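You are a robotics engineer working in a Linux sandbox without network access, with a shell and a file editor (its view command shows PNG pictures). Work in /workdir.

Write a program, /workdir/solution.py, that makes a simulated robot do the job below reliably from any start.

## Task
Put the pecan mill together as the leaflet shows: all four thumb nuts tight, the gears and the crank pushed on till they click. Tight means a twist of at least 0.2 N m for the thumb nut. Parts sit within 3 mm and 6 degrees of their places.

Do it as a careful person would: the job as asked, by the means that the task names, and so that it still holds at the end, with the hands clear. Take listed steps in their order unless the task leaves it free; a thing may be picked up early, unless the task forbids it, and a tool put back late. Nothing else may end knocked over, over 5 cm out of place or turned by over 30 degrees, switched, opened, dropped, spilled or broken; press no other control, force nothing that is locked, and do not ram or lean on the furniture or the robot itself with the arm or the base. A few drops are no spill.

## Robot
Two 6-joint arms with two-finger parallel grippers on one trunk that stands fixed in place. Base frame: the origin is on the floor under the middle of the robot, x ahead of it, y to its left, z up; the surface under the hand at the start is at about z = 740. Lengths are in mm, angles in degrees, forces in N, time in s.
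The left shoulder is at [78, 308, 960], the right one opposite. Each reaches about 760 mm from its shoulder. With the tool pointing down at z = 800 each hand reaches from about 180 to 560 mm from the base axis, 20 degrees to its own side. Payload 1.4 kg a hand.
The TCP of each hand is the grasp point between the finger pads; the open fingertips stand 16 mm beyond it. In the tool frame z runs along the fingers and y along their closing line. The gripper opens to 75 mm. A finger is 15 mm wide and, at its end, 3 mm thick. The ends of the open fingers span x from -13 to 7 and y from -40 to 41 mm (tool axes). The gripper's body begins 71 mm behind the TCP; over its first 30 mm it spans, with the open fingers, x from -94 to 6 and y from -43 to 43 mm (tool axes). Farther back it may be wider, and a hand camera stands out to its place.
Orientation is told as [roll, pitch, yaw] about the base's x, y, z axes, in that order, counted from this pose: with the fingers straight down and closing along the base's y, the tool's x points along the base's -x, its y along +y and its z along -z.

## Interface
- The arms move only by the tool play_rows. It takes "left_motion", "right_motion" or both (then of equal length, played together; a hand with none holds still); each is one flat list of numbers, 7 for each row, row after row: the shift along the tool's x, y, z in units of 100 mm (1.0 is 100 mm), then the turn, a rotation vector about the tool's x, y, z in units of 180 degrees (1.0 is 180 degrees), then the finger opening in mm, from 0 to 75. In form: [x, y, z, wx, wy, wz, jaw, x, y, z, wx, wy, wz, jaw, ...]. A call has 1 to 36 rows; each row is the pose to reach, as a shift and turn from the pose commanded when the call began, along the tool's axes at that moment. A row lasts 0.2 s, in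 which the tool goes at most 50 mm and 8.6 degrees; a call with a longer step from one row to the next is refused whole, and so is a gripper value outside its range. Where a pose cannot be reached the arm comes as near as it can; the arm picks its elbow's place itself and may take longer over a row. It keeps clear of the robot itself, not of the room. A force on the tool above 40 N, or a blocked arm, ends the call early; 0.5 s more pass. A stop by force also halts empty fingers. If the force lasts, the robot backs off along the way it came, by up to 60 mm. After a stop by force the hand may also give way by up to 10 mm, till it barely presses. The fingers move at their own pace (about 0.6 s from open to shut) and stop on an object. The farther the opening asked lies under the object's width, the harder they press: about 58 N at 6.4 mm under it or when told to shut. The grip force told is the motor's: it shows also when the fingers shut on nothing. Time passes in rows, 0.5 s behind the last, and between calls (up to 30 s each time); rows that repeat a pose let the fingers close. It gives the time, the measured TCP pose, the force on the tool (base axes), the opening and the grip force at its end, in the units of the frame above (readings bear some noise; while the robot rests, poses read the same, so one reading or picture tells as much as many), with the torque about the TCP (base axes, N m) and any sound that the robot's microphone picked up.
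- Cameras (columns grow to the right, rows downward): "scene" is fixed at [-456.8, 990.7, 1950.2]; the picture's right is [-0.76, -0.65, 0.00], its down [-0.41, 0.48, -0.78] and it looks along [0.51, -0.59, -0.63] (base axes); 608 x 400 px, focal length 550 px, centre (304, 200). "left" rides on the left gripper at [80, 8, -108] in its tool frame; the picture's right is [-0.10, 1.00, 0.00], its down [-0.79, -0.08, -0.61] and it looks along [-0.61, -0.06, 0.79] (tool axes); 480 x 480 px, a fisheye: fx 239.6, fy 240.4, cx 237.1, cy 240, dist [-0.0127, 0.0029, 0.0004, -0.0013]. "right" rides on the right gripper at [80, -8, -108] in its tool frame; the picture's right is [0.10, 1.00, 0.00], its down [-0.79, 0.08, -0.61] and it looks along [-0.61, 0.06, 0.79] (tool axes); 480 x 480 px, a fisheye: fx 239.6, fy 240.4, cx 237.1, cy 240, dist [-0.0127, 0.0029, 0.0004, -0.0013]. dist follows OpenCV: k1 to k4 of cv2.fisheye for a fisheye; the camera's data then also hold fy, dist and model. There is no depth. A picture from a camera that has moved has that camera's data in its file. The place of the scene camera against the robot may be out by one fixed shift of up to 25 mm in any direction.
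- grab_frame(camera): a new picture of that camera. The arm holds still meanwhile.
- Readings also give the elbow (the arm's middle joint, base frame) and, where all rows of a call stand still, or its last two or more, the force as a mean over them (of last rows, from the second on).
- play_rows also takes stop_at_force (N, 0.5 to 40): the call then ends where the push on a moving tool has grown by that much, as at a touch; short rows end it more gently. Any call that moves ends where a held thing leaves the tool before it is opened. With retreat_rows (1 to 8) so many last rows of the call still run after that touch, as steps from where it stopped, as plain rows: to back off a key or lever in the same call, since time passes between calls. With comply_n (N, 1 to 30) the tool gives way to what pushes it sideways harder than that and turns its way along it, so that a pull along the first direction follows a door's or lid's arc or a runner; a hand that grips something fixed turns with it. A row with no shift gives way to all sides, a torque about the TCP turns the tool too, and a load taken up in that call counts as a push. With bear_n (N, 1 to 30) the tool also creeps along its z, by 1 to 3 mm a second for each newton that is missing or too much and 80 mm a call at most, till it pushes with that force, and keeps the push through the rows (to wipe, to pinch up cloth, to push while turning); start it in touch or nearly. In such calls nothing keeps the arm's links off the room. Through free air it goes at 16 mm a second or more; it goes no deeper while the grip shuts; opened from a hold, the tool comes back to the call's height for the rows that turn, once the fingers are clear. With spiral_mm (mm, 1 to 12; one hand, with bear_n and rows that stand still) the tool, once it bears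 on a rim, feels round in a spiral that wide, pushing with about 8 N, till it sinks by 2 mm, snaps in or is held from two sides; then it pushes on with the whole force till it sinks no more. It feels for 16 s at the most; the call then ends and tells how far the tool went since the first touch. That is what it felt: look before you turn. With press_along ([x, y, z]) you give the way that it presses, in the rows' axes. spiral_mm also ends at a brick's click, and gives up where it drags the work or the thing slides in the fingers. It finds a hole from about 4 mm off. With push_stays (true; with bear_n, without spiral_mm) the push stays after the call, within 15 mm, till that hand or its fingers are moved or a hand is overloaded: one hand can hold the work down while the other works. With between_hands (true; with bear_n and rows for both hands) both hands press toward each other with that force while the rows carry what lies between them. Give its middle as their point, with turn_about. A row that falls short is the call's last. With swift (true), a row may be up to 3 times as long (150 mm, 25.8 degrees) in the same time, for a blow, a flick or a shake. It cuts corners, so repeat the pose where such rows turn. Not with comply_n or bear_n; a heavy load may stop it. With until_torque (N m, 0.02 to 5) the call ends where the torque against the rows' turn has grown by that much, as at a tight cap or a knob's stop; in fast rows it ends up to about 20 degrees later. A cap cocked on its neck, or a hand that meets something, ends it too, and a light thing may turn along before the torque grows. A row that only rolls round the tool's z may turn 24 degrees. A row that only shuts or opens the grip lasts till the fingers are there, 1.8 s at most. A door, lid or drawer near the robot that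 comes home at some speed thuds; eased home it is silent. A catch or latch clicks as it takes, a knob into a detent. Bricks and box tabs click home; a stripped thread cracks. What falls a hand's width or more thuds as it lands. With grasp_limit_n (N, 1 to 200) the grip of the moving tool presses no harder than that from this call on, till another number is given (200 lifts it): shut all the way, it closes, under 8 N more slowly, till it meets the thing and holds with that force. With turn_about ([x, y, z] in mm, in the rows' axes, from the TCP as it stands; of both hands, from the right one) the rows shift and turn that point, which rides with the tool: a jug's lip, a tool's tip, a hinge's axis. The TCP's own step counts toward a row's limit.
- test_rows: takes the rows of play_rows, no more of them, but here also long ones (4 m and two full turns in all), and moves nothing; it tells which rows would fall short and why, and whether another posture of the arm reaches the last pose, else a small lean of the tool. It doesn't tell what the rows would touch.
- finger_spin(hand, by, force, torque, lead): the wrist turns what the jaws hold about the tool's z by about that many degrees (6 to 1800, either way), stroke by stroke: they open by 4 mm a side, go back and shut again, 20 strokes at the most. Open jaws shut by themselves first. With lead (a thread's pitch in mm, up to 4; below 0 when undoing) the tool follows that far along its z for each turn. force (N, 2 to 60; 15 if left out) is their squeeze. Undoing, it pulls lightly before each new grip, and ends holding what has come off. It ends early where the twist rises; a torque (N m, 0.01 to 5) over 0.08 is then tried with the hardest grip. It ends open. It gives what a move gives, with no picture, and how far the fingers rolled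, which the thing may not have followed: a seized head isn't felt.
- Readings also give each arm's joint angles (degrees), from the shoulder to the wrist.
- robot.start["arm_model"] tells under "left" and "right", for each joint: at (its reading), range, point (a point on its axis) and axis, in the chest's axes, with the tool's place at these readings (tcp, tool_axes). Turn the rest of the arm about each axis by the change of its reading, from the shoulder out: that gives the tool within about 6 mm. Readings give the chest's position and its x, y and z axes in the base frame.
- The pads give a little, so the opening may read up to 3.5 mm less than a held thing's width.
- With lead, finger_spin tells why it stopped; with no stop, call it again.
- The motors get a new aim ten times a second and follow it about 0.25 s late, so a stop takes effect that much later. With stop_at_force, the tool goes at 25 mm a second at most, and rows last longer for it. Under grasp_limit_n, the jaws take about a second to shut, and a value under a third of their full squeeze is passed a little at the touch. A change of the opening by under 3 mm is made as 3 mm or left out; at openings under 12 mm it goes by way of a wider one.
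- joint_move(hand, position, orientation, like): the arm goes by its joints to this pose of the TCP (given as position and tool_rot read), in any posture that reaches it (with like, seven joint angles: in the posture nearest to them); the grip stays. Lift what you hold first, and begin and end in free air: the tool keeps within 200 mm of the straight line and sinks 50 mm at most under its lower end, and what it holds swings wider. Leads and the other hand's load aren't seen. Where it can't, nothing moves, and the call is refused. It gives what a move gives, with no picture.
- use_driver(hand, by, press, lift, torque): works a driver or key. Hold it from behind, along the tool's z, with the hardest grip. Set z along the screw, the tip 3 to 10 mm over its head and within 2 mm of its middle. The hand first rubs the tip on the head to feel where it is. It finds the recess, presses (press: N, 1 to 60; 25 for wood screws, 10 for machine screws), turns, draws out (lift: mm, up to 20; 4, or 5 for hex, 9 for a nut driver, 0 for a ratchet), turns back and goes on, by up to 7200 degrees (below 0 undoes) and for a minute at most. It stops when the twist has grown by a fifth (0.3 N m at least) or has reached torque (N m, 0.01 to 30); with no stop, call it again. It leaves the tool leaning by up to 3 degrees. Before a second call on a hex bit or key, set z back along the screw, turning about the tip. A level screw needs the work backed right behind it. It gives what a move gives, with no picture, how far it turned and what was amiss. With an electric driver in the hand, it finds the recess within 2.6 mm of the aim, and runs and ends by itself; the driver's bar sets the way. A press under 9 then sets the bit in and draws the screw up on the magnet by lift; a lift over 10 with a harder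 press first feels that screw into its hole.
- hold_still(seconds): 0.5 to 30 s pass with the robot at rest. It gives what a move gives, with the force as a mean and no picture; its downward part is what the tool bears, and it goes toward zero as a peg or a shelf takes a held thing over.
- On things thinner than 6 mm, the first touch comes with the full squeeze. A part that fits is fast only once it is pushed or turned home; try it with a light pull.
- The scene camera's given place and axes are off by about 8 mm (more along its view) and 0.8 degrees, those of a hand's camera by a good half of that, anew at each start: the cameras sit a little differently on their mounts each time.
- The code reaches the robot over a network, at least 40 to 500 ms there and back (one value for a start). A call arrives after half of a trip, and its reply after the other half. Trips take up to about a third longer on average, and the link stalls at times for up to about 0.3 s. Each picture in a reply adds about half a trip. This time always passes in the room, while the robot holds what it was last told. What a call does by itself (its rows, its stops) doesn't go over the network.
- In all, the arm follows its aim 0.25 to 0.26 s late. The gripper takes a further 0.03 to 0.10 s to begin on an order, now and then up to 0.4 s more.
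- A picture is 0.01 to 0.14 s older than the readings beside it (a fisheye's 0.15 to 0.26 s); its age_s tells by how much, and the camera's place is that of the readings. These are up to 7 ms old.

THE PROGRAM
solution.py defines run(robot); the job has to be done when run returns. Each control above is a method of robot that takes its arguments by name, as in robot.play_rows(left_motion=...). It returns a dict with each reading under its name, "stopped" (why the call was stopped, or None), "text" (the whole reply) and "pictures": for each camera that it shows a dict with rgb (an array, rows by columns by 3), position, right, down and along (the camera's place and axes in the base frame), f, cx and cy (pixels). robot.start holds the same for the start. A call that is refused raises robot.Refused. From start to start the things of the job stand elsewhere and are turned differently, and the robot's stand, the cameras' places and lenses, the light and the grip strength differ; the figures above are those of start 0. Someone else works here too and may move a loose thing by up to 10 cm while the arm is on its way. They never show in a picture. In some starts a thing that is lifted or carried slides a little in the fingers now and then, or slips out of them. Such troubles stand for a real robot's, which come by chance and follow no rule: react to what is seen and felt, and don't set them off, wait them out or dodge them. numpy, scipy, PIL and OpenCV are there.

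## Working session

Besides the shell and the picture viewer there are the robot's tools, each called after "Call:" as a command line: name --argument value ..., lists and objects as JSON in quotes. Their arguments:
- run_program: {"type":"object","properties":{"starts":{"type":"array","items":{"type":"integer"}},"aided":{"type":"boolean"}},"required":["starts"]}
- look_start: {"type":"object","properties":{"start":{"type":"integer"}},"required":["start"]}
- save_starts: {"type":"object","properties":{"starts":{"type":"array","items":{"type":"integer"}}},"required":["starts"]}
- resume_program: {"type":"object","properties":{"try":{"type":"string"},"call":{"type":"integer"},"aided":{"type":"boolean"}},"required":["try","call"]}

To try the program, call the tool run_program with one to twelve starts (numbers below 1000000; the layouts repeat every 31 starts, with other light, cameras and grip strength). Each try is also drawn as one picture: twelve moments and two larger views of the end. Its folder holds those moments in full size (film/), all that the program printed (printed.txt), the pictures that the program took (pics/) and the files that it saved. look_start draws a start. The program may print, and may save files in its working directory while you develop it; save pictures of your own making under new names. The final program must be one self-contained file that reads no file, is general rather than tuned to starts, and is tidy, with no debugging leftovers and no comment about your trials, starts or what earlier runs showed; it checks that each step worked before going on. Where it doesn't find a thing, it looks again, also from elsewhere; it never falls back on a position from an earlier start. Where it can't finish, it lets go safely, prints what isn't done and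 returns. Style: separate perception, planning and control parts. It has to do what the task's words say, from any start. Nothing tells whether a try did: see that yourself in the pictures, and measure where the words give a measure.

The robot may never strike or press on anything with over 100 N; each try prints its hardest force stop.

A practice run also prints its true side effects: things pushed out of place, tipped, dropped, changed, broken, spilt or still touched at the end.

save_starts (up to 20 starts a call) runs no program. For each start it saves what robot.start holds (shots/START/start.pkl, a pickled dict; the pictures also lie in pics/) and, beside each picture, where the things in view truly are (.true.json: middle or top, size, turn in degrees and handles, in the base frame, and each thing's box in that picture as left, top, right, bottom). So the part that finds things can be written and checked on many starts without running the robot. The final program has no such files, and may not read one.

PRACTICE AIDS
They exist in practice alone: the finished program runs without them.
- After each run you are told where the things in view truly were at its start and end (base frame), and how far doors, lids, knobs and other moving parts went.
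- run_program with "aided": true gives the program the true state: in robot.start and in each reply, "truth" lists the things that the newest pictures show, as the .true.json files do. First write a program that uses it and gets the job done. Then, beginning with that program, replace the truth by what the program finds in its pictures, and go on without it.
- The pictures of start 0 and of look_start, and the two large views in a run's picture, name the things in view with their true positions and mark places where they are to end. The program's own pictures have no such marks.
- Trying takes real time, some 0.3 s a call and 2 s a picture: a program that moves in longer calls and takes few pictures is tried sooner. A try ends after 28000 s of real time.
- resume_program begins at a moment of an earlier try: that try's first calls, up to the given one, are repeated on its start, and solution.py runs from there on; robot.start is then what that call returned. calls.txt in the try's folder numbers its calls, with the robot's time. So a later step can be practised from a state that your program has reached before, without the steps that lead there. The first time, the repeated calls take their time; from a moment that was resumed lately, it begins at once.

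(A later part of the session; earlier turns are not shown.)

```bash
cd /workdir && ls && wc -l src/* dev/*.py && cat mk.sh
```

```text
__pycache__
dev
loc.py
mk.sh
mont.py
pics
runs
shots
solution.py
src
start0
tab.py
tab2.py
v
    9 src/00_head.py
   86 src/10_geometry.py
  112 src/20_shapes.py
  103 src/25_parts.py
  179 src/30_vision.py
  143 src/40_arms.py
   85 src/45_kit.py
   79 src/50_planning.py
  118 src/60_control.py
   66 dev/base.py
   23 dev/cam.py
   30 dev/e1.py
   19 dev/e10.py
   20 dev/e11.py
   25 dev/e2.py
   24 dev/e3.py
   25 dev/e4.py
   16 dev/e5.py
    3 dev/e6.py
   20 dev/e7.py
    6 dev/e8.py
   17 dev/e9.py
   15 dev/f1.py
   35 dev/f2.py
    7 dev/k1.py
   27 dev/k2.py
   35 dev/k3.py
   61 dev/lib.py
   20 dev/m1.py
   22 dev/m2.py
   64 dev/m3.py
    4 dev/off.py
    7 dev/t1.py
   10 dev/t2.py
    9 dev/t3.py
    7 dev/t4.py
   13 dev/t5.py
    6 dev/t6.py
   41 dev/x.py
   97 dev/y.py
 1688 total
#!/bin/bash
# usage: mk.sh [dev files...]  -> solution.py
cd /workdir; (for f in src/*.py; do cat $f; echo; echo; done; for f in "$@"; do cat dev/$f.py; echo; done) | python3 -c "import sys;print(sys.stdin.read().rstrip())" > solution.py; python3 -m py_compile solution.py
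```

```bash
cd /workdir && cat src/00_head.py src/10_geometry.py src/20_shapes.py src/25_parts.py
```

```text
"""Puts the pecan mill together as its leaflet shows."""

from collections import namedtuple
from functools import cached_property, lru_cache

import cv2
import numpy as np
from scipy.spatial import ConvexHull
from scipy.spatial.transform import Rotation
# ---------------------------------------------------------------- geometry

X, Y, Z = np.eye(3)


def unit(v):
    v = np.asarray(v, float)
    return v / (np.linalg.norm(v, axis=-1, keepdims=True) + 1e-12)


def turn(axis, degrees):
    """Rotation matrix about an axis."""
    return Rotation.from_rotvec(unit(axis) * np.radians(degrees)).as_matrix()


def pose(position=(0, 0, 0), rotation=None):
    t = np.eye(4)
    t[:3, 3] = position
    if rotation is not None:
        t[:3, :3] = rotation
    return t


def shift(x=0.0, y=0.0, z=0.0):
    return pose((x, y, z))


def spin(axis, degrees):
    return pose(rotation=turn(axis, degrees))


def inv(t):
    return pose(-t[:3, :3].T @ t[:3, 3], t[:3, :3].T)


def apply(t, points):
    return np.asarray(points, float) @ t[:3, :3].T + t[:3, 3]


def step_pose(step):
    """Pose from six numbers: a shift in mm and a rotation vector in degrees."""
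    return pose(step[:3], Rotation.from_rotvec(np.radians(step[3:])).as_matrix())


def pose_step(t):
    return np.r_[t[:3, 3], np.degrees(Rotation.from_matrix(t[:3, :3]).as_rotvec())]


def gap(a, b):
    """Distance and angle between two poses."""
    step = pose_step(inv(a) @ b)
    return np.linalg.norm(step[:3]), np.linalg.norm(step[3:])


def blend(a, b, share):
    return a @ step_pose(pose_step(inv(a) @ b) * share)


def skew(v):
    return np.array([[0, -v[2], v[1]], [v[2], 0, -v[0]], [-v[1], v[0], 0]])


def adjoint(t):
    """Carries a small step from the axes of pose t into the axes that t is given in."""
    r = t[:3, :3]
    return np.block([[r, np.radians(1) * skew(t[:3, 3]) @ r], [np.zeros((3, 3)), r]])


def spread(*sigmas):
    return np.diag(np.square(np.array(sigmas, float)))


def flat_pose(x, y, yaw, z=0.0):
    return pose((x, y, z), turn(Z, yaw))


def yaw_of(t):
    return np.degrees(np.arctan2(t[1, 0] - t[0, 1], t[0, 0] + t[1, 1]))


def heading(v):
    return np.degrees(np.arctan2(v[1], v[0]))


def wrap(degrees, period=360.0):
    return (degrees + period / 2) % period - period / 2
# ---------------------------------------------------------------- shapes

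class Piece:
    """A convex solid (its face planes), with its sharp edges and its round limbs."""

    def __init__(self, corners=None, edges=(), limbs=()):
        self.corners = np.zeros((0, 3)) if corners is None else np.array(corners, float)
        self.edges = np.array(edges, float).reshape(-1, 2, 3)
        self.limbs = np.array(limbs, float).reshape(-1, 8)

    def planes(self):
        faces = ConvexHull(self.corners).equations
        return faces[np.unique(faces.round(4) + 0.0, axis=0, return_index=True)[1]]

    def moved(self, t):
        limbs = np.c_[apply(t, self.limbs[:, :3]), self.limbs[:, 3:6] @ t[:3, :3].T, self.limbs[:, 6:]]
        return Piece(apply(t, self.corners), apply(t, self.edges), limbs)


def loop(points):
    return list(zip(points, np.roll(points, -1, axis=0)))


def prism(foot, top):
    return Piece(list(foot) + list(top), loop(foot) + loop(top) + list(zip(foot, top)))


def box(xs, ys, zs):
    plan = [(xs[0], ys[0]), (xs[1], ys[0]), (xs[1], ys[1]), (xs[0], ys[1])]
    return prism(*[[(x, y, z) for x, y in plan] for z in zs])


def circle(radius, z, count=24, centre=(0, 0), arc=(0, 360)):
    angles = np.radians(np.linspace(*arc, count + 1))
    return np.c_[centre[0] + radius * np.cos(angles), centre[1] + radius * np.sin(angles), np.full(count + 1, z)]


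def line(points):
    """An edge that belongs to no solid of its own, such as the rim of a hole."""
    return Piece(edges=list(zip(points[:-1], points[1:])))


def barrel(radius, zs, centre=(0, 0), top_radius=None, rims=(True, True)):
    """A cylinder or a cone's stump along z."""
    radii = (radius, radius if top_radius is None else top_radius)
    count = int(np.clip(3 * max(radii), 12, 48))
    edges = [e for r, z, rim in zip(radii, zs, rims) if rim for e in line(circle(r, z, count, centre)).edges]
    rungs = max(1, round(abs(zs[1] - zs[0]) / 3))
    slope = (radii[1] - radii[0]) / (zs[1] - zs[0])
    limbs = [(*centre, zs[0] + (zs[1] - zs[0]) * s, 0, 0, 1, radii[0] + (radii[1] - radii[0]) * s, slope)
             for s in (np.arange(rungs) + 0.5) / rungs]
    return Piece(np.vstack([circle(r, z, 12, centre)[:-1] for r, z in zip(radii, zs)]), edges, limbs)


class Shape:
    """A rigid thing made of pieces: it tells what it hides and where its edges run."""

    def __init__(self, pieces, pitch=3.0):
        self.pieces = pieces
        solids = [p.planes() for p in pieces if len(p.corners)]
        self.planes = np.vstack(solids)
        self.first = np.cumsum([0] + [len(s) for s in solids[:-1]])
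        self.corners = np.vstack([p.corners for p in pieces])
        self.centre = (self.corners.min(0) + self.corners.max(0)) / 2
        self.radius = np.linalg.norm(self.corners - self.centre, axis=1).max()
        self.limbs = np.vstack([p.limbs for p in pieces])
        self.edges = np.vstack([p.edges for p in pieces])
        spans = self.edges[:, 1] - self.edges[:, 0]
        counts = np.maximum(1, np.round(np.linalg.norm(spans, axis=1) / pitch)).astype(int)
        index = np.repeat(np.arange(len(counts)), counts)
        share = (np.arange(len(index)) - (np.cumsum(counts) - counts)[index] + 0.5) / counts[index]
        points, tangents = self.edges[index, 0] + spans[index] * share[:, None], unit(spans[index])
        marks = np.concatenate([np.full(len(p.edges), not len(p.corners)) for p in pieces])[index]
        keep = marks | self._creased(points, tangents) if len(points) else marks
        self.points, self.tangents, self.index, self.share = points[keep], tangents[keep], index[keep], share[keep]

    def _creased(self, points, tangents):
        """False where an edge is buried in another piece or lies flush with it."""
        u = unit(np.cross(tangents, (0.31, 0.57, 0.76)))
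        v = np.cross(tangents, u)
        angles = np.linspace(0, 2 * np.pi, 24, endpoint=False)
        filled = np.mean([self.depth(points + 0.3 * (np.cos(a) * u + np.sin(a) * v)) < 1e-6 for a in angles], axis=0)
        return (abs(filled - 0.5) > 0.05) & (filled < 0.93)

    def depth(self, points):
        """About the distance of points from the shape; below zero inside."""
        heights = points @ self.planes[:, :3].T + self.planes[:, 3]
        return np.maximum.reduceat(heights, self.first, axis=1).min(axis=1)

    def hides(self, points, eye, margin=-0.15):
        """Which points lie behind the shape, grown by the margin, as seen from the eye."""
        there = points @ self.planes[:, :3].T + self.planes[:, 3] - margin
        here = self.planes[:, :3] @ eye + self.planes[:, 3] - margin
        rate = there - here
        cut = -here / np.where(abs(rate) < 1e-9, 1e-9, rate)
        enter = np.maximum.reduceat(np.where(rate < 0, cut, 0.0), self.first, axis=1)
        leave = np.minimum.reduceat(np.where(rate >= 0, cut, 1.0), self.first, axis=1)
        return (np.maximum(enter, 0) < np.minimum(leave, 1)).any(axis=1)

    def outline(self, eye):
        """Points and tangents of all edges and limbs, for an eye given in the shape's axes."""
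        centre, axis, radius, slope = np.split(self.limbs, [3, 6, 7], axis=1)
        along = np.sum((eye - centre) * axis, axis=1, keepdims=True)
        across = eye - centre - along * axis
        cosine = (radius + slope * along) / (np.linalg.norm(across, axis=1, keepdims=True) + 1e-9)
        seen = abs(cosine[:, 0]) < 0.95
        points, tangents = [self.points], [self.tangents]
        for side in (1, -1):
            out = cosine * unit(across) + side * np.sqrt(np.maximum(0, 1 - cosine ** 2)) * np.cross(axis, unit(across))
            points.append((centre + radius * out)[seen])
            tangents.append(unit(axis + slope * out)[seen])
        return np.vstack(points), np.vstack(tangents)
# ---------------------------------------------------------------- the kit and the hand
# The mill's axes: origin on the bench under the rollers' gap, x along the mill, -y to its front, z up.

TABLE = 740.0
FLOOR, SILL, TOP, STUD_TOP = 5.5, 89.3, 149.4, 169.2
SLOT_Y, AXLE_X, AXLE_Z, PLATE = 44.0, 20.0, 114.2, 4.0
STUDS = [(x, y) for y in (44.0, -44.0) for x in (-74.0, 74.0)]
LEVEL = spin(X, 90)  # lays a z axis level, pointing to the front
SIGNS = (1, -1)


def frame_pieces():
    pieces = [box((-100, 100), (-76, 64), (2, FLOOR)), box((-40, 40), (-53, -35), (54.5, SILL)),
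              box((-40, 40), (35, 53), (FLOOR, SILL))]
    for i in SIGNS:
        pieces.append(box((i * 44, i * 50), (-35, 35), (FLOOR, TOP)))
        for j in SIGNS:
            pieces += [box((i * 40, i * 88), (j * 35, j * 53), (FLOOR, TOP)),
                       box((i * 34.7, i * 40), (j * 49.5, j * 53), (SILL, TOP)),
                       box((i * 34.7, i * 40), (j * 35, j * 38.5), (SILL, TOP))]
    return pieces + [barrel(2.7, (TOP, STUD_TOP), stud) for stud in STUDS]


def bearing_pieces(height, notched_on_top):
    z, sense = (height, -1) if notched_on_top else (0, 1)
    pieces = [box((-39, 39), (-5, 5), (0, height))]
    arc = circle(5.6, 0, 6, arc=(0, 180 * sense))
    for i in SIGNS:
        for j in SIGNS:
            pieces += [line(np.c_[i * AXLE_X + arc[:, 0], np.full(len(arc), 5 * j), z + arc[:, 1]]),
                       line([(i * AXLE_X + 5.6 * j, -5, z), (i * AXLE_X + 5.6 * j, 5, z)])]
    return pieces


def box_pieces():
    walls = [box((-35.5, 35.5), ys, (2, 42)) for ys in ((-41, -37.8), (54.8, 58))]
    walls += [box((i * 32.3, i * 35.5), (-37.8, 54.8), (2, 42)) for i in SIGNS]
    knob = [barrel(3.2, (41, 50), (0, 21)).moved(LEVEL), barrel(7.5, (50, 58.3), (0, 21)).moved(LEVEL)]
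    return [box((-35.5, 35.5), (-41, 58), (0, 2))] + walls + knob


def roller_pieces(crank_end):
    steps = [(18, -32.4, 32.4), (4.8, -53, -32.4), (7.5, 32.4, 36), (4.8, 36, 55), (3.9, 55, 73)]
    steps += [(2.9, 73, 90)] if crank_end else []
    return [barrel(radius, (a, b)).moved(LEVEL) for radius, a, b in steps]


def sheet(xs, ys, zs):
    """A thin slab, of which only the upper edges show."""
    slab = box(xs, ys, zs)
    return Piece(slab.corners, slab.edges[4:8])


def hopper_pieces():
    def strip(half, z):
        return np.array([(-half, -half, z), (half, -half, z), (half - 3.2, 3.2 - half, z), (3.2 - half, 3.2 - half, z)])

    walls = [prism(strip(29, PLATE), strip(39.1, 59.5)).moved(spin(Z, 90 * k)) for k in range(4)]
    holes = [line(circle(3.6, PLATE, 12, stud)) for stud in STUDS] + [line(circle(19.7, PLATE))]
    return [sheet((-88, 88), (-53, 53), (0, PLATE))] + walls + holes


def guard_pieces():
    bars = [sheet((-25, 25), (y - 2, y + 2), (0, 4)).moved(spin(Z, a)) for y in (-23, 0, 23) for a in (0, 90)]
    return [barrel(6.8, (27.5, 44.5)), barrel(2.9, (4, 27.5))] + bars


def lid_pieces():
    return [barrel(12, (25, 36)), barrel(6.4, (13, 25)), box((-41, 41), (-41, 41), (8.5, 13))]


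def gear_pieces():
    return [barrel(18.7, (0, 9)), barrel(9.9, (9, 20)), line(circle(3.9, 20, 12))]


def nut_pieces():
    return [barrel(12.8, (5, 17)), line(circle(2.8, 17, 12))]


def crank_pieces():
    return [barrel(6.5, (4.5, 29), (0, -59), 10.2, (True, False)), barrel(10.2, (29, 46), (0, -59), 7.8, (False, True)),
            barrel(10.6, (0, 16)), box((-6.3, 6.3), (-64, 0), (0.5, 4.5))]


# A finger's sections, in tool axes: z, its sloping back's x, its straight front's x, its thickness.
FINGER = [(15.5, -6, 5, 2.6), (8, -12.5, 6.5, 2.8), (0, -19.3, 7, 3.9), (-10, -25.7, 7, 5.4), (-20, -32.1, 7, 8.6),
          (-30, -40.6, 7, 13), (-40, -49.3, 7, 17.2), (-50, -61.1, 7, 21.3), (-60, -80, 7, 23.7)]


@lru_cache(maxsize=64)
def hand_shape(jaw):
    """The fingers at an opening and the gripper's body, as the hand's own camera sees them."""
    pieces = [Piece(box((-94, 7), (-50, 50), (-101, -62)).corners)]
    for side in SIGNS:
        rings = [np.array([(front, side * (jaw / 2 + relief), z), (front, side * (jaw / 2 + thick), z),
                           (back, side * (jaw / 2 + relief + 2), z), (back, side * (jaw / 2 + relief), z)])
                 for z, back, front, thick in FINGER for relief in [max(0, -20 - z) / 20]]
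        pieces += [Piece(np.vstack(pair)) for pair in zip(rings, rings[1:])]
        pieces += [line([r[1] for r in rings[:-1]]), line([r[3] for r in rings[:-2]]), line(rings[0][:2])]
    return Shape(pieces, 1.5)


FRAME = Shape(frame_pieces(), 4.0)
```

```bash
cd /workdir && cat src/30_vision.py src/40_arms.py
```

```text
# ---------------------------------------------------------------- perception: pictures and edge fitting

class View:
    """One picture with its lens. Points are given in the camera's axes: right, down, along."""

    def __init__(self, picture):
        self.rgb = cv2.GaussianBlur(np.asarray(picture["rgb"], np.float32), (0, 0), 0.7)
        self.focal = np.array([picture["f"], picture.get("fy", picture["f"])])
        self.centre = np.array([picture["cx"], picture["cy"]])
        self.dist = picture.get("dist")
        axes = np.column_stack([picture[k] for k in ("right", "down", "along")])
        self.told = pose(picture["position"], Rotation.from_matrix(axes).as_matrix())
        self.size = np.array(self.rgb.shape[1::-1])

    @cached_property
    def contrast(self):
        """For eight directions, how surely each pixel lies on an edge across that direction."""
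        level = 0.5 * np.linalg.norm(self.rgb, axis=2) + 40
        across, down = [cv2.Sobel(self.rgb, -1, *axis, scale=0.25) for axis in ((1, 0), (0, 1))]
        xx, xy, yy = [np.sum(a * b, axis=2) / level ** 2 for a, b in ((across, across), (across, down), (down, down))]
        along = [c * c * xx + 2 * c * s * xy + s * s * yy for c, s in circle(1, 0, 8, arc=(0, 180))[:-1, :2]]
        maps = np.sqrt(np.maximum(np.float32(along), 0))
        maps = np.clip((maps - np.roll(maps, 4, axis=0) - 0.02) / 0.15, 0, 1)
        return np.array([cv2.GaussianBlur(m, (0, 0), 1.0) for m in maps])

    def _stretch(self, angle):
        return np.polyval(list(self.dist[::-1]) + [1], angle * angle)

    def project(self, points):
        if self.dist is None:
            return self.centre + self.focal * points[..., :2] / np.maximum(points[..., 2:], 1e-3)
        off = np.hypot(points[..., 0], points[..., 1]) + 1e-9
        angle = np.minimum(np.arctan2(off, points[..., 2]), 1.5)
        return self.centre + self.focal * points[..., :2] * (angle * self._stretch(angle) / off)[..., None]

    def rays(self, pixels):
        flat = (np.asarray(pixels, float) - self.centre) / self.focal
        if self.dist is None:
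            return unit(np.concatenate([flat, np.ones_like(flat[..., :1])], axis=-1))
        off = np.linalg.norm(flat, axis=-1, keepdims=True) + 1e-9
        angle = off
        for _ in range(4):
            angle = off / self._stretch(angle)
        return np.concatenate([flat / off * np.sin(angle), np.cos(angle)], axis=-1)

    def covers(self, pixels, border=4):
        inside = np.all((pixels > border) & (pixels < self.size - 1 - border), axis=-1)
        if self.dist is not None:
            inside &= np.linalg.norm((pixels - self.centre) / self.focal, axis=-1) < 1.05
        return inside

    def sample(self, pixels, image=None):
        pixels = np.asarray(pixels, np.float32)
        grid = pixels.reshape(pixels.shape[0], -1, 2)
        image = self.rgb if image is None else image
        values = cv2.remap(image, grid[..., 0], grid[..., 1], cv2.INTER_LINEAR, borderMode=cv2.BORDER_REPLICATE)
        return values.reshape(pixels.shape[:-1] + image.shape[2:])


def visible_edges(view, shape, place, screens=()):
    """The edge points of a shape at a place (camera axes) that neither it nor the screens hide."""
    eye = inv(place)[:3, 3]
    points, tangents = shape.outline(eye)
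    keep = view.covers(view.project(apply(place, points)))
    keep &= abs(np.sum(unit(points - eye) * tangents, axis=1)) < 0.97
    keep[keep] = ~shape.hides(points[keep], eye)
    for screen, at, margin in screens:
        there = inv(at)
        keep[keep] = ~screen.hides(apply(there @ place, points[keep]), there[:3, 3], margin)
    return points[keep], tangents[keep]


def edge_geometry(view, place, points, tangents):
    """Pixels of edge points, the edges' normals there, and how a step of the shape moves them along these."""
    seen = apply(place, points)
    pixels = view.project(seen)
    rates = np.stack([(view.project(seen + 0.01 * place[:3, k]) - pixels) / 0.01 for k in range(3)], axis=-1)
    along = unit(np.einsum("nij,nj->ni", rates, tangents))
    normals = np.c_[-along[:, 1], along[:, 0]]
    pull = np.einsum("ni,nij->nj", normals, rates)
    return pixels, normals, np.c_[pull, np.radians(1) * np.cross(points, pull)]


def edge_strength(view, pixels, normals, reach):
    """Colour contrast across each edge point at half-pixel offsets along its normal."""
    offsets = np.arange(-2 * reach - 2, 2 * reach + 3) / 2
    along = np.c_[normals[:, 1], -normals[:, 0]]
    lines = pixels[:, None] + normals[:, None] * offsets[None, :, None]
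    colours = sum(view.sample(lines + k * along[:, None]) for k in (-1.5, 0, 1.5)) / 3
    change = np.linalg.norm(colours[:, 4:] - colours[:, :-4], axis=-1)
    level = np.linalg.norm(colours.mean(axis=1), axis=-1, keepdims=True)
    return offsets[2:-2], change / (0.5 * level + 40)


def find_edges(view, pixels, normals, reach):
    """For each edge point the offsets of the three strongest picture edges near it, and their weights."""
    offsets, strength = edge_strength(view, pixels, normals, reach)
    before, middle, after = strength[:, :-2], strength[:, 1:-1], strength[:, 2:]
    peaks = np.where((middle > before) & (middle >= after), middle, 0.0)
    best = np.argsort(-peaks, axis=1)[:, :3]
    rows = np.arange(len(pixels))[:, None]
    fine = 0.25 * (before - after) / np.minimum(before - 2 * middle + after, -1e-6)
    weight = np.clip((peaks[rows, best] - 0.04) / 0.16, 0, None)
    return offsets[1:-1][best] + np.clip(fine[rows, best], -0.25, 0.25), np.minimum(weight, weight ** 0.3)


Fit = namedtuple("Fit", "place score count info")


def fit_shape(view, shape, guess, doubt, screens=(), reaches=(10, 6, 3, 2), start=None):
    """Moves a shape from a guessed place (camera axes; doubt: its covariance) onto the picture's edges."""
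    place = guess if start is None else start
    prior = np.linalg.inv(doubt)
    for reach in reaches:
        points, tangents = visible_edges(view, shape, place, screens)
        if len(points) < 8:
            return Fit(guess, 0.0, 0, np.zeros((6, 6)))
        pixels, normals, rates = edge_geometry(view, place, points, tangents)
        offsets, weights = find_edges(view, pixels, normals, reach)
        drift, step = pose_step(inv(guess) @ place), np.zeros(6)
        trust = min(1.0, 40 / len(points))
        for width in np.geomspace(0.6 * reach, max(0.5, 0.2 * reach), 6):
            misses = offsets - (rates @ step)[:, None]
            votes = weights * np.exp(-0.5 * (misses / width) ** 2)
            votes /= votes.sum(axis=1, keepdims=True) + 0.2
            scale = trust / (0.6 * width) ** 2
            info = scale * rates.T @ (rates * votes.sum(axis=1)[:, None])
            step += np.linalg.solve(info + prior, scale * rates.T @ (votes * misses).sum(axis=1) - prior @ (drift + step))
        place = place @ step_pose(step)
    misses = offsets - (rates @ step)[:, None]
    score = np.mean(np.max(np.minimum(weights, 1) * np.exp(-0.5 * (misses / 0.8) ** 2), axis=1))
    return Fit(place, score, len(points), info)


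def silhouette(view, shape, place, scale=1.0, pieces=None):
    """The part of the picture that a shape covers, as a mask that is scaled down."""
    mask = np.zeros(tuple(np.round(view.size[::-1] * scale).astype(int)), np.uint8)
    for piece in shape.pieces if pieces is None else pieces:
        if len(piece.corners):
            points = apply(place, np.vstack([piece.corners, piece.edges.mean(axis=1)]))
            if points[:, 2].min() > 5:
                pixels = (view.project(points) + 0.5) * scale - 0.5
                cv2.fillConvexPoly(mask, cv2.convexHull(np.round(8 * pixels).astype(np.int32)), 1, shift=3)
    return mask


def swing(view, place, shape, by):
    """The place that a shape has if the camera is turned till it shows so many pixels farther."""
    ray = unit(apply(place, shape.centre))
    aim = view.rays(view.project(ray) + by)
    return pose(rotation=Rotation.from_rotvec(np.cross(ray, aim)).as_matrix()) @ place


def slide_onto(view, shape, place, evidence, reach, scale=0.5):
    """Slides a shape across the picture to where it covers the most evidence (1 for it, -1 against it)."""
    mask = silhouette(view, shape, place, scale)
    x, y, w, h = cv2.boundingRect(mask)
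    if not w:
        return place, 0.0
    pad = int(reach * scale)
    small = np.pad(cv2.resize(evidence, mask.shape[::-1], interpolation=cv2.INTER_AREA), pad)
    sums = cv2.matchTemplate(small[y:y + h + 2 * pad, x:x + w + 2 * pad], np.float32(mask[y:y + h, x:x + w]), cv2.TM_CCORR)
    _, best, _, at = cv2.minMaxLoc(sums)
    return swing(view, place, shape, (np.array(at) - pad) / scale), best / scale ** 2


def likely_shifts(view, shape, place, screens, reach, count=3):
    """The places, slid across the picture by up to so many pixels, where a shape's edges meet the most contrast."""
    points, tangents = visible_edges(view, shape, place, screens)
    if len(points) < 8:
        return [place]
    every = len(points) // 150 + 1
    pixels, normals, _ = edge_geometry(view, place, points[::every], tangents[::every])
    maps = np.pad(view.contrast, ((0, 0), (reach, reach), (reach, reach)))
    turns = np.round(np.arctan2(normals[:, 1], normals[:, 0]) / np.pi * len(maps)).astype(int) % len(maps)
    span = 2 * reach + 1
    sums = sum(maps[k, y:y + span, x:x + span] for k, (x, y) in zip(turns, np.round(pixels).astype(int)))
    peaks = np.argwhere(sums >= cv2.dilate(sums, np.ones((5, 5))))
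    return [swing(view, place, shape, peak[::-1] - reach) for peak in peaks[np.argsort(-sums[tuple(peaks.T)])[:count]]]
# ---------------------------------------------------------------- the arms: kinematics and calibration

SIDES = {"left": 1, "right": -1}
LIMITS = np.array([[-148, 173], [-88, 118], [2, 175], [-88, 88], [2, 178], [-118, 118]], float)
UPPER_ARM, FOREARM, FOREARM_BEND, WRIST, TOOL_OUT, TOOL_ASIDE = 264.0, 252.24, np.radians(13.76), 74.0, 166.0, 44.0


def arm_base(side):
    return np.array([60.0, 300.0 * side, 960.0])


def chain(side, joints):
    """For joint angles: the places of shoulder, elbow, wrist bend and wrist centre, and the tool's pose."""
    swing_, shoulder, elbow, bend, wave, roll = np.moveaxis(np.radians(joints), -1, 0)[..., None]
    out = np.cos(swing_) * X - side * np.sin(swing_) * Y

    def lean(angle):
        return out * np.sin(angle) + Z * np.cos(angle)

    pitch = shoulder + elbow + bend
    links = np.cumsum([arm_base(side) + 20 * out, UPPER_ARM * lean(shoulder),
                       FOREARM * lean(shoulder + elbow - FOREARM_BEND), WRIST * lean(pitch)], axis=0)
    z = lean(pitch) * np.sin(wave) - side * np.cross(Z, out) * np.cos(wave)
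    x = lean(pitch + np.pi / 2)
    x = x * np.cos(roll) - side * np.cross(z, x) * np.sin(roll)
    tool = np.zeros(x.shape[:-1] + (4, 4))
    tool[..., :3, :] = np.stack([x, np.cross(z, x), z, links[3] + TOOL_OUT * z + TOOL_ASIDE * x], axis=-1)
    tool[..., 3, 3] = 1
    return np.moveaxis(links, 0, -2), tool


def solve(side, tool):
    """Joint angles for tool poses; not a number where the arm is too short."""
    x, z = tool[..., :3, 0], tool[..., :3, 2]
    wrist = tool[..., :3, 3] - TOOL_OUT * z - TOOL_ASIDE * x - arm_base(side)
    out = unit(wrist * (1, 1, 0))
    pitch = np.arctan2(np.sum(z * out, -1), z[..., 2]) % (2 * np.pi)
    wave = np.arccos(np.clip(-side * np.sum(z * np.cross(Z, out), -1), -1, 1))
    u, v = np.sum(wrist * out, -1) - 20 - WRIST * np.sin(pitch), wrist[..., 2] - WRIST * np.cos(pitch)
    cosine = (u * u + v * v - UPPER_ARM ** 2 - FOREARM ** 2) / (2 * UPPER_ARM * FOREARM)
    fold = np.arccos(np.where(abs(cosine) <= 1, cosine, np.nan))
    shoulder = np.arctan2(u, v) - np.arctan2(FOREARM * np.sin(fold), UPPER_ARM + FOREARM * np.cos(fold))
    elbow = fold + FOREARM_BEND
    x0 = out * np.cos(pitch)[..., None] - Z * np.sin(pitch)[..., None]
    roll = np.arctan2(np.sum(np.cross(x0, x) * z, -1), np.sum(x0 * x, -1))
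    swing_ = np.arctan2(-side * out[..., 1], out[..., 0])
    return np.degrees(np.stack([swing_, shoulder, elbow, pitch - shoulder - elbow, wave, -side * roll], axis=-1))


def leeway(joints):
    """Degrees left to the nearest joint limit or to the stretched elbow."""
    room = np.minimum(joints - LIMITS[:, 0], LIMITS[:, 1] - joints)
    room[..., 2] = np.minimum(room[..., 2], (joints[..., 2] - 18) / 2)
    return np.nan_to_num(room.min(axis=-1), nan=-99.0)


def jacobian(side, joints):
    """Shift (m) and turn (rad) of the tool, in base axes, for each radian of each joint."""
    tools = chain(side, joints + np.vstack([np.zeros(6), 0.01 * np.eye(6)]))[1]
    turns = Rotation.from_matrix(tools[1:, :3, :3] @ tools[0, :3, :3].T).as_rotvec()
    return np.c_[(tools[1:, :3, 3] - tools[0, :3, 3]) / 1000, turns].T / np.radians(0.01)


class Arm:
    """Where a hand truly is for given readings. Its errors: joint offsets, two sags and a step of the tool."""

    EXPECTED = np.r_[0, -0.3, -1.6, 0, 0, 0, 0.25, 1.4, np.zeros(6)]
    DOUBT = np.r_[1.5, 1.5, 1.5, 2.5, 2.5, 2.5, 0.15, 0.5, 1.0, 0.7, 1.0, 0.2, 0.2, 0.3]

    def __init__(self, side):
        self.side, self.errors, self.mount = side, self.EXPECTED.copy(), np.eye(4)

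    @staticmethod
    def _offsets(joints, errors):
        angles = np.radians(np.cumsum(joints[..., 1:4], axis=-1))
        fore = np.sin(angles[..., 1] - FOREARM_BEND) + 0.5 * np.sin(angles[..., 2]) * np.sin(np.radians(joints[..., 4]))
        offsets = np.zeros(joints.shape) + errors[:6]
        offsets[..., 1] += errors[6] * (1.5 * np.sin(angles[..., 0]) + fore)
        offsets[..., 2] += errors[7] * fore
        return offsets

    def tool(self, joints, errors=None):
        errors = self.errors if errors is None else errors
        return chain(self.side, joints + self._offsets(joints, errors))[1] @ step_pose(errors[8:])

    def joints(self, tool):
        true = solve(self.side, tool @ inv(step_pose(self.errors[8:])))
        return true - self._offsets(true - self._offsets(true, self.errors), self.errors)


def camera_doubt(place, millimetres, degrees):
    """The doubt about a thing's place, in its own axes, that comes from a doubt about the camera's."""
    carry = adjoint(inv(place))
    return carry @ spread(*[millimetres] * 3, *[degrees] * 3) @ carry.T


class Calibration:
    """A Kalman filter over both arms' errors and the mill's place, fed with sightings of the mill."""

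    def __init__(self, arms):
        self.arms = list(arms)
        self.state = np.r_[Arm.EXPECTED, Arm.EXPECTED, 0, 0, 0]
        self.doubt = spread(*Arm.DOUBT, *Arm.DOUBT, 0, 0, 0)

    @property
    def mill(self):
        return flat_pose(*self.state[-3:], TABLE)

    def reset_mill(self, place, millimetres, degrees):
        self.state[-3:] = *place[:2, 3], yaw_of(place)
        self.doubt[-3:], self.doubt[:, -3:] = 0, 0
        self.loosen_mill(millimetres, degrees)

    def loosen_mill(self, millimetres, degrees):
        self.doubt[-3:, -3:] += spread(millimetres, millimetres, degrees)

    def _errors(self, arm, state):
        return state[:-3].reshape(2, -1)[self.arms.index(arm)]

    def _linearise(self, arm, joints, state):
        def seen(s):
            return inv(arm.tool(joints, self._errors(arm, s)) @ arm.mount) @ flat_pose(*s[-3:], TABLE)

        place = seen(state)
        return place, np.array([pose_step(inv(place) @ seen(state + d)) / 0.01 for d in 0.01 * np.eye(len(state))]).T

    def expect(self, arm, joints):
        """Where the mill should show for a hand's camera, and the doubt about it."""
        place, rates = self._linearise(arm, joints, self.state)
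        return place, rates @ self.doubt @ rates.T + camera_doubt(place, 0.8, 0.2)

    def learn(self, arm, joints, fit):
        noise = np.linalg.inv(fit.info + 1e-3 * np.eye(6)) + camera_doubt(fit.place, 0.8, 0.2)
        state = self.state
        for _ in range(2):
            place, rates = self._linearise(arm, joints, state)
            miss = pose_step(inv(place) @ fit.place) + rates @ (state - self.state)
            weight = np.linalg.inv(rates @ self.doubt @ rates.T + noise)
            gain = self.doubt @ rates.T @ weight * min(1.0, 15 / (miss @ weight @ miss))
            state = self.state + gain @ miss
        self.state, self.doubt = state, self.doubt - gain @ rates @ self.doubt
        for each in self.arms:
            each.errors = self._errors(each, state).copy()
```

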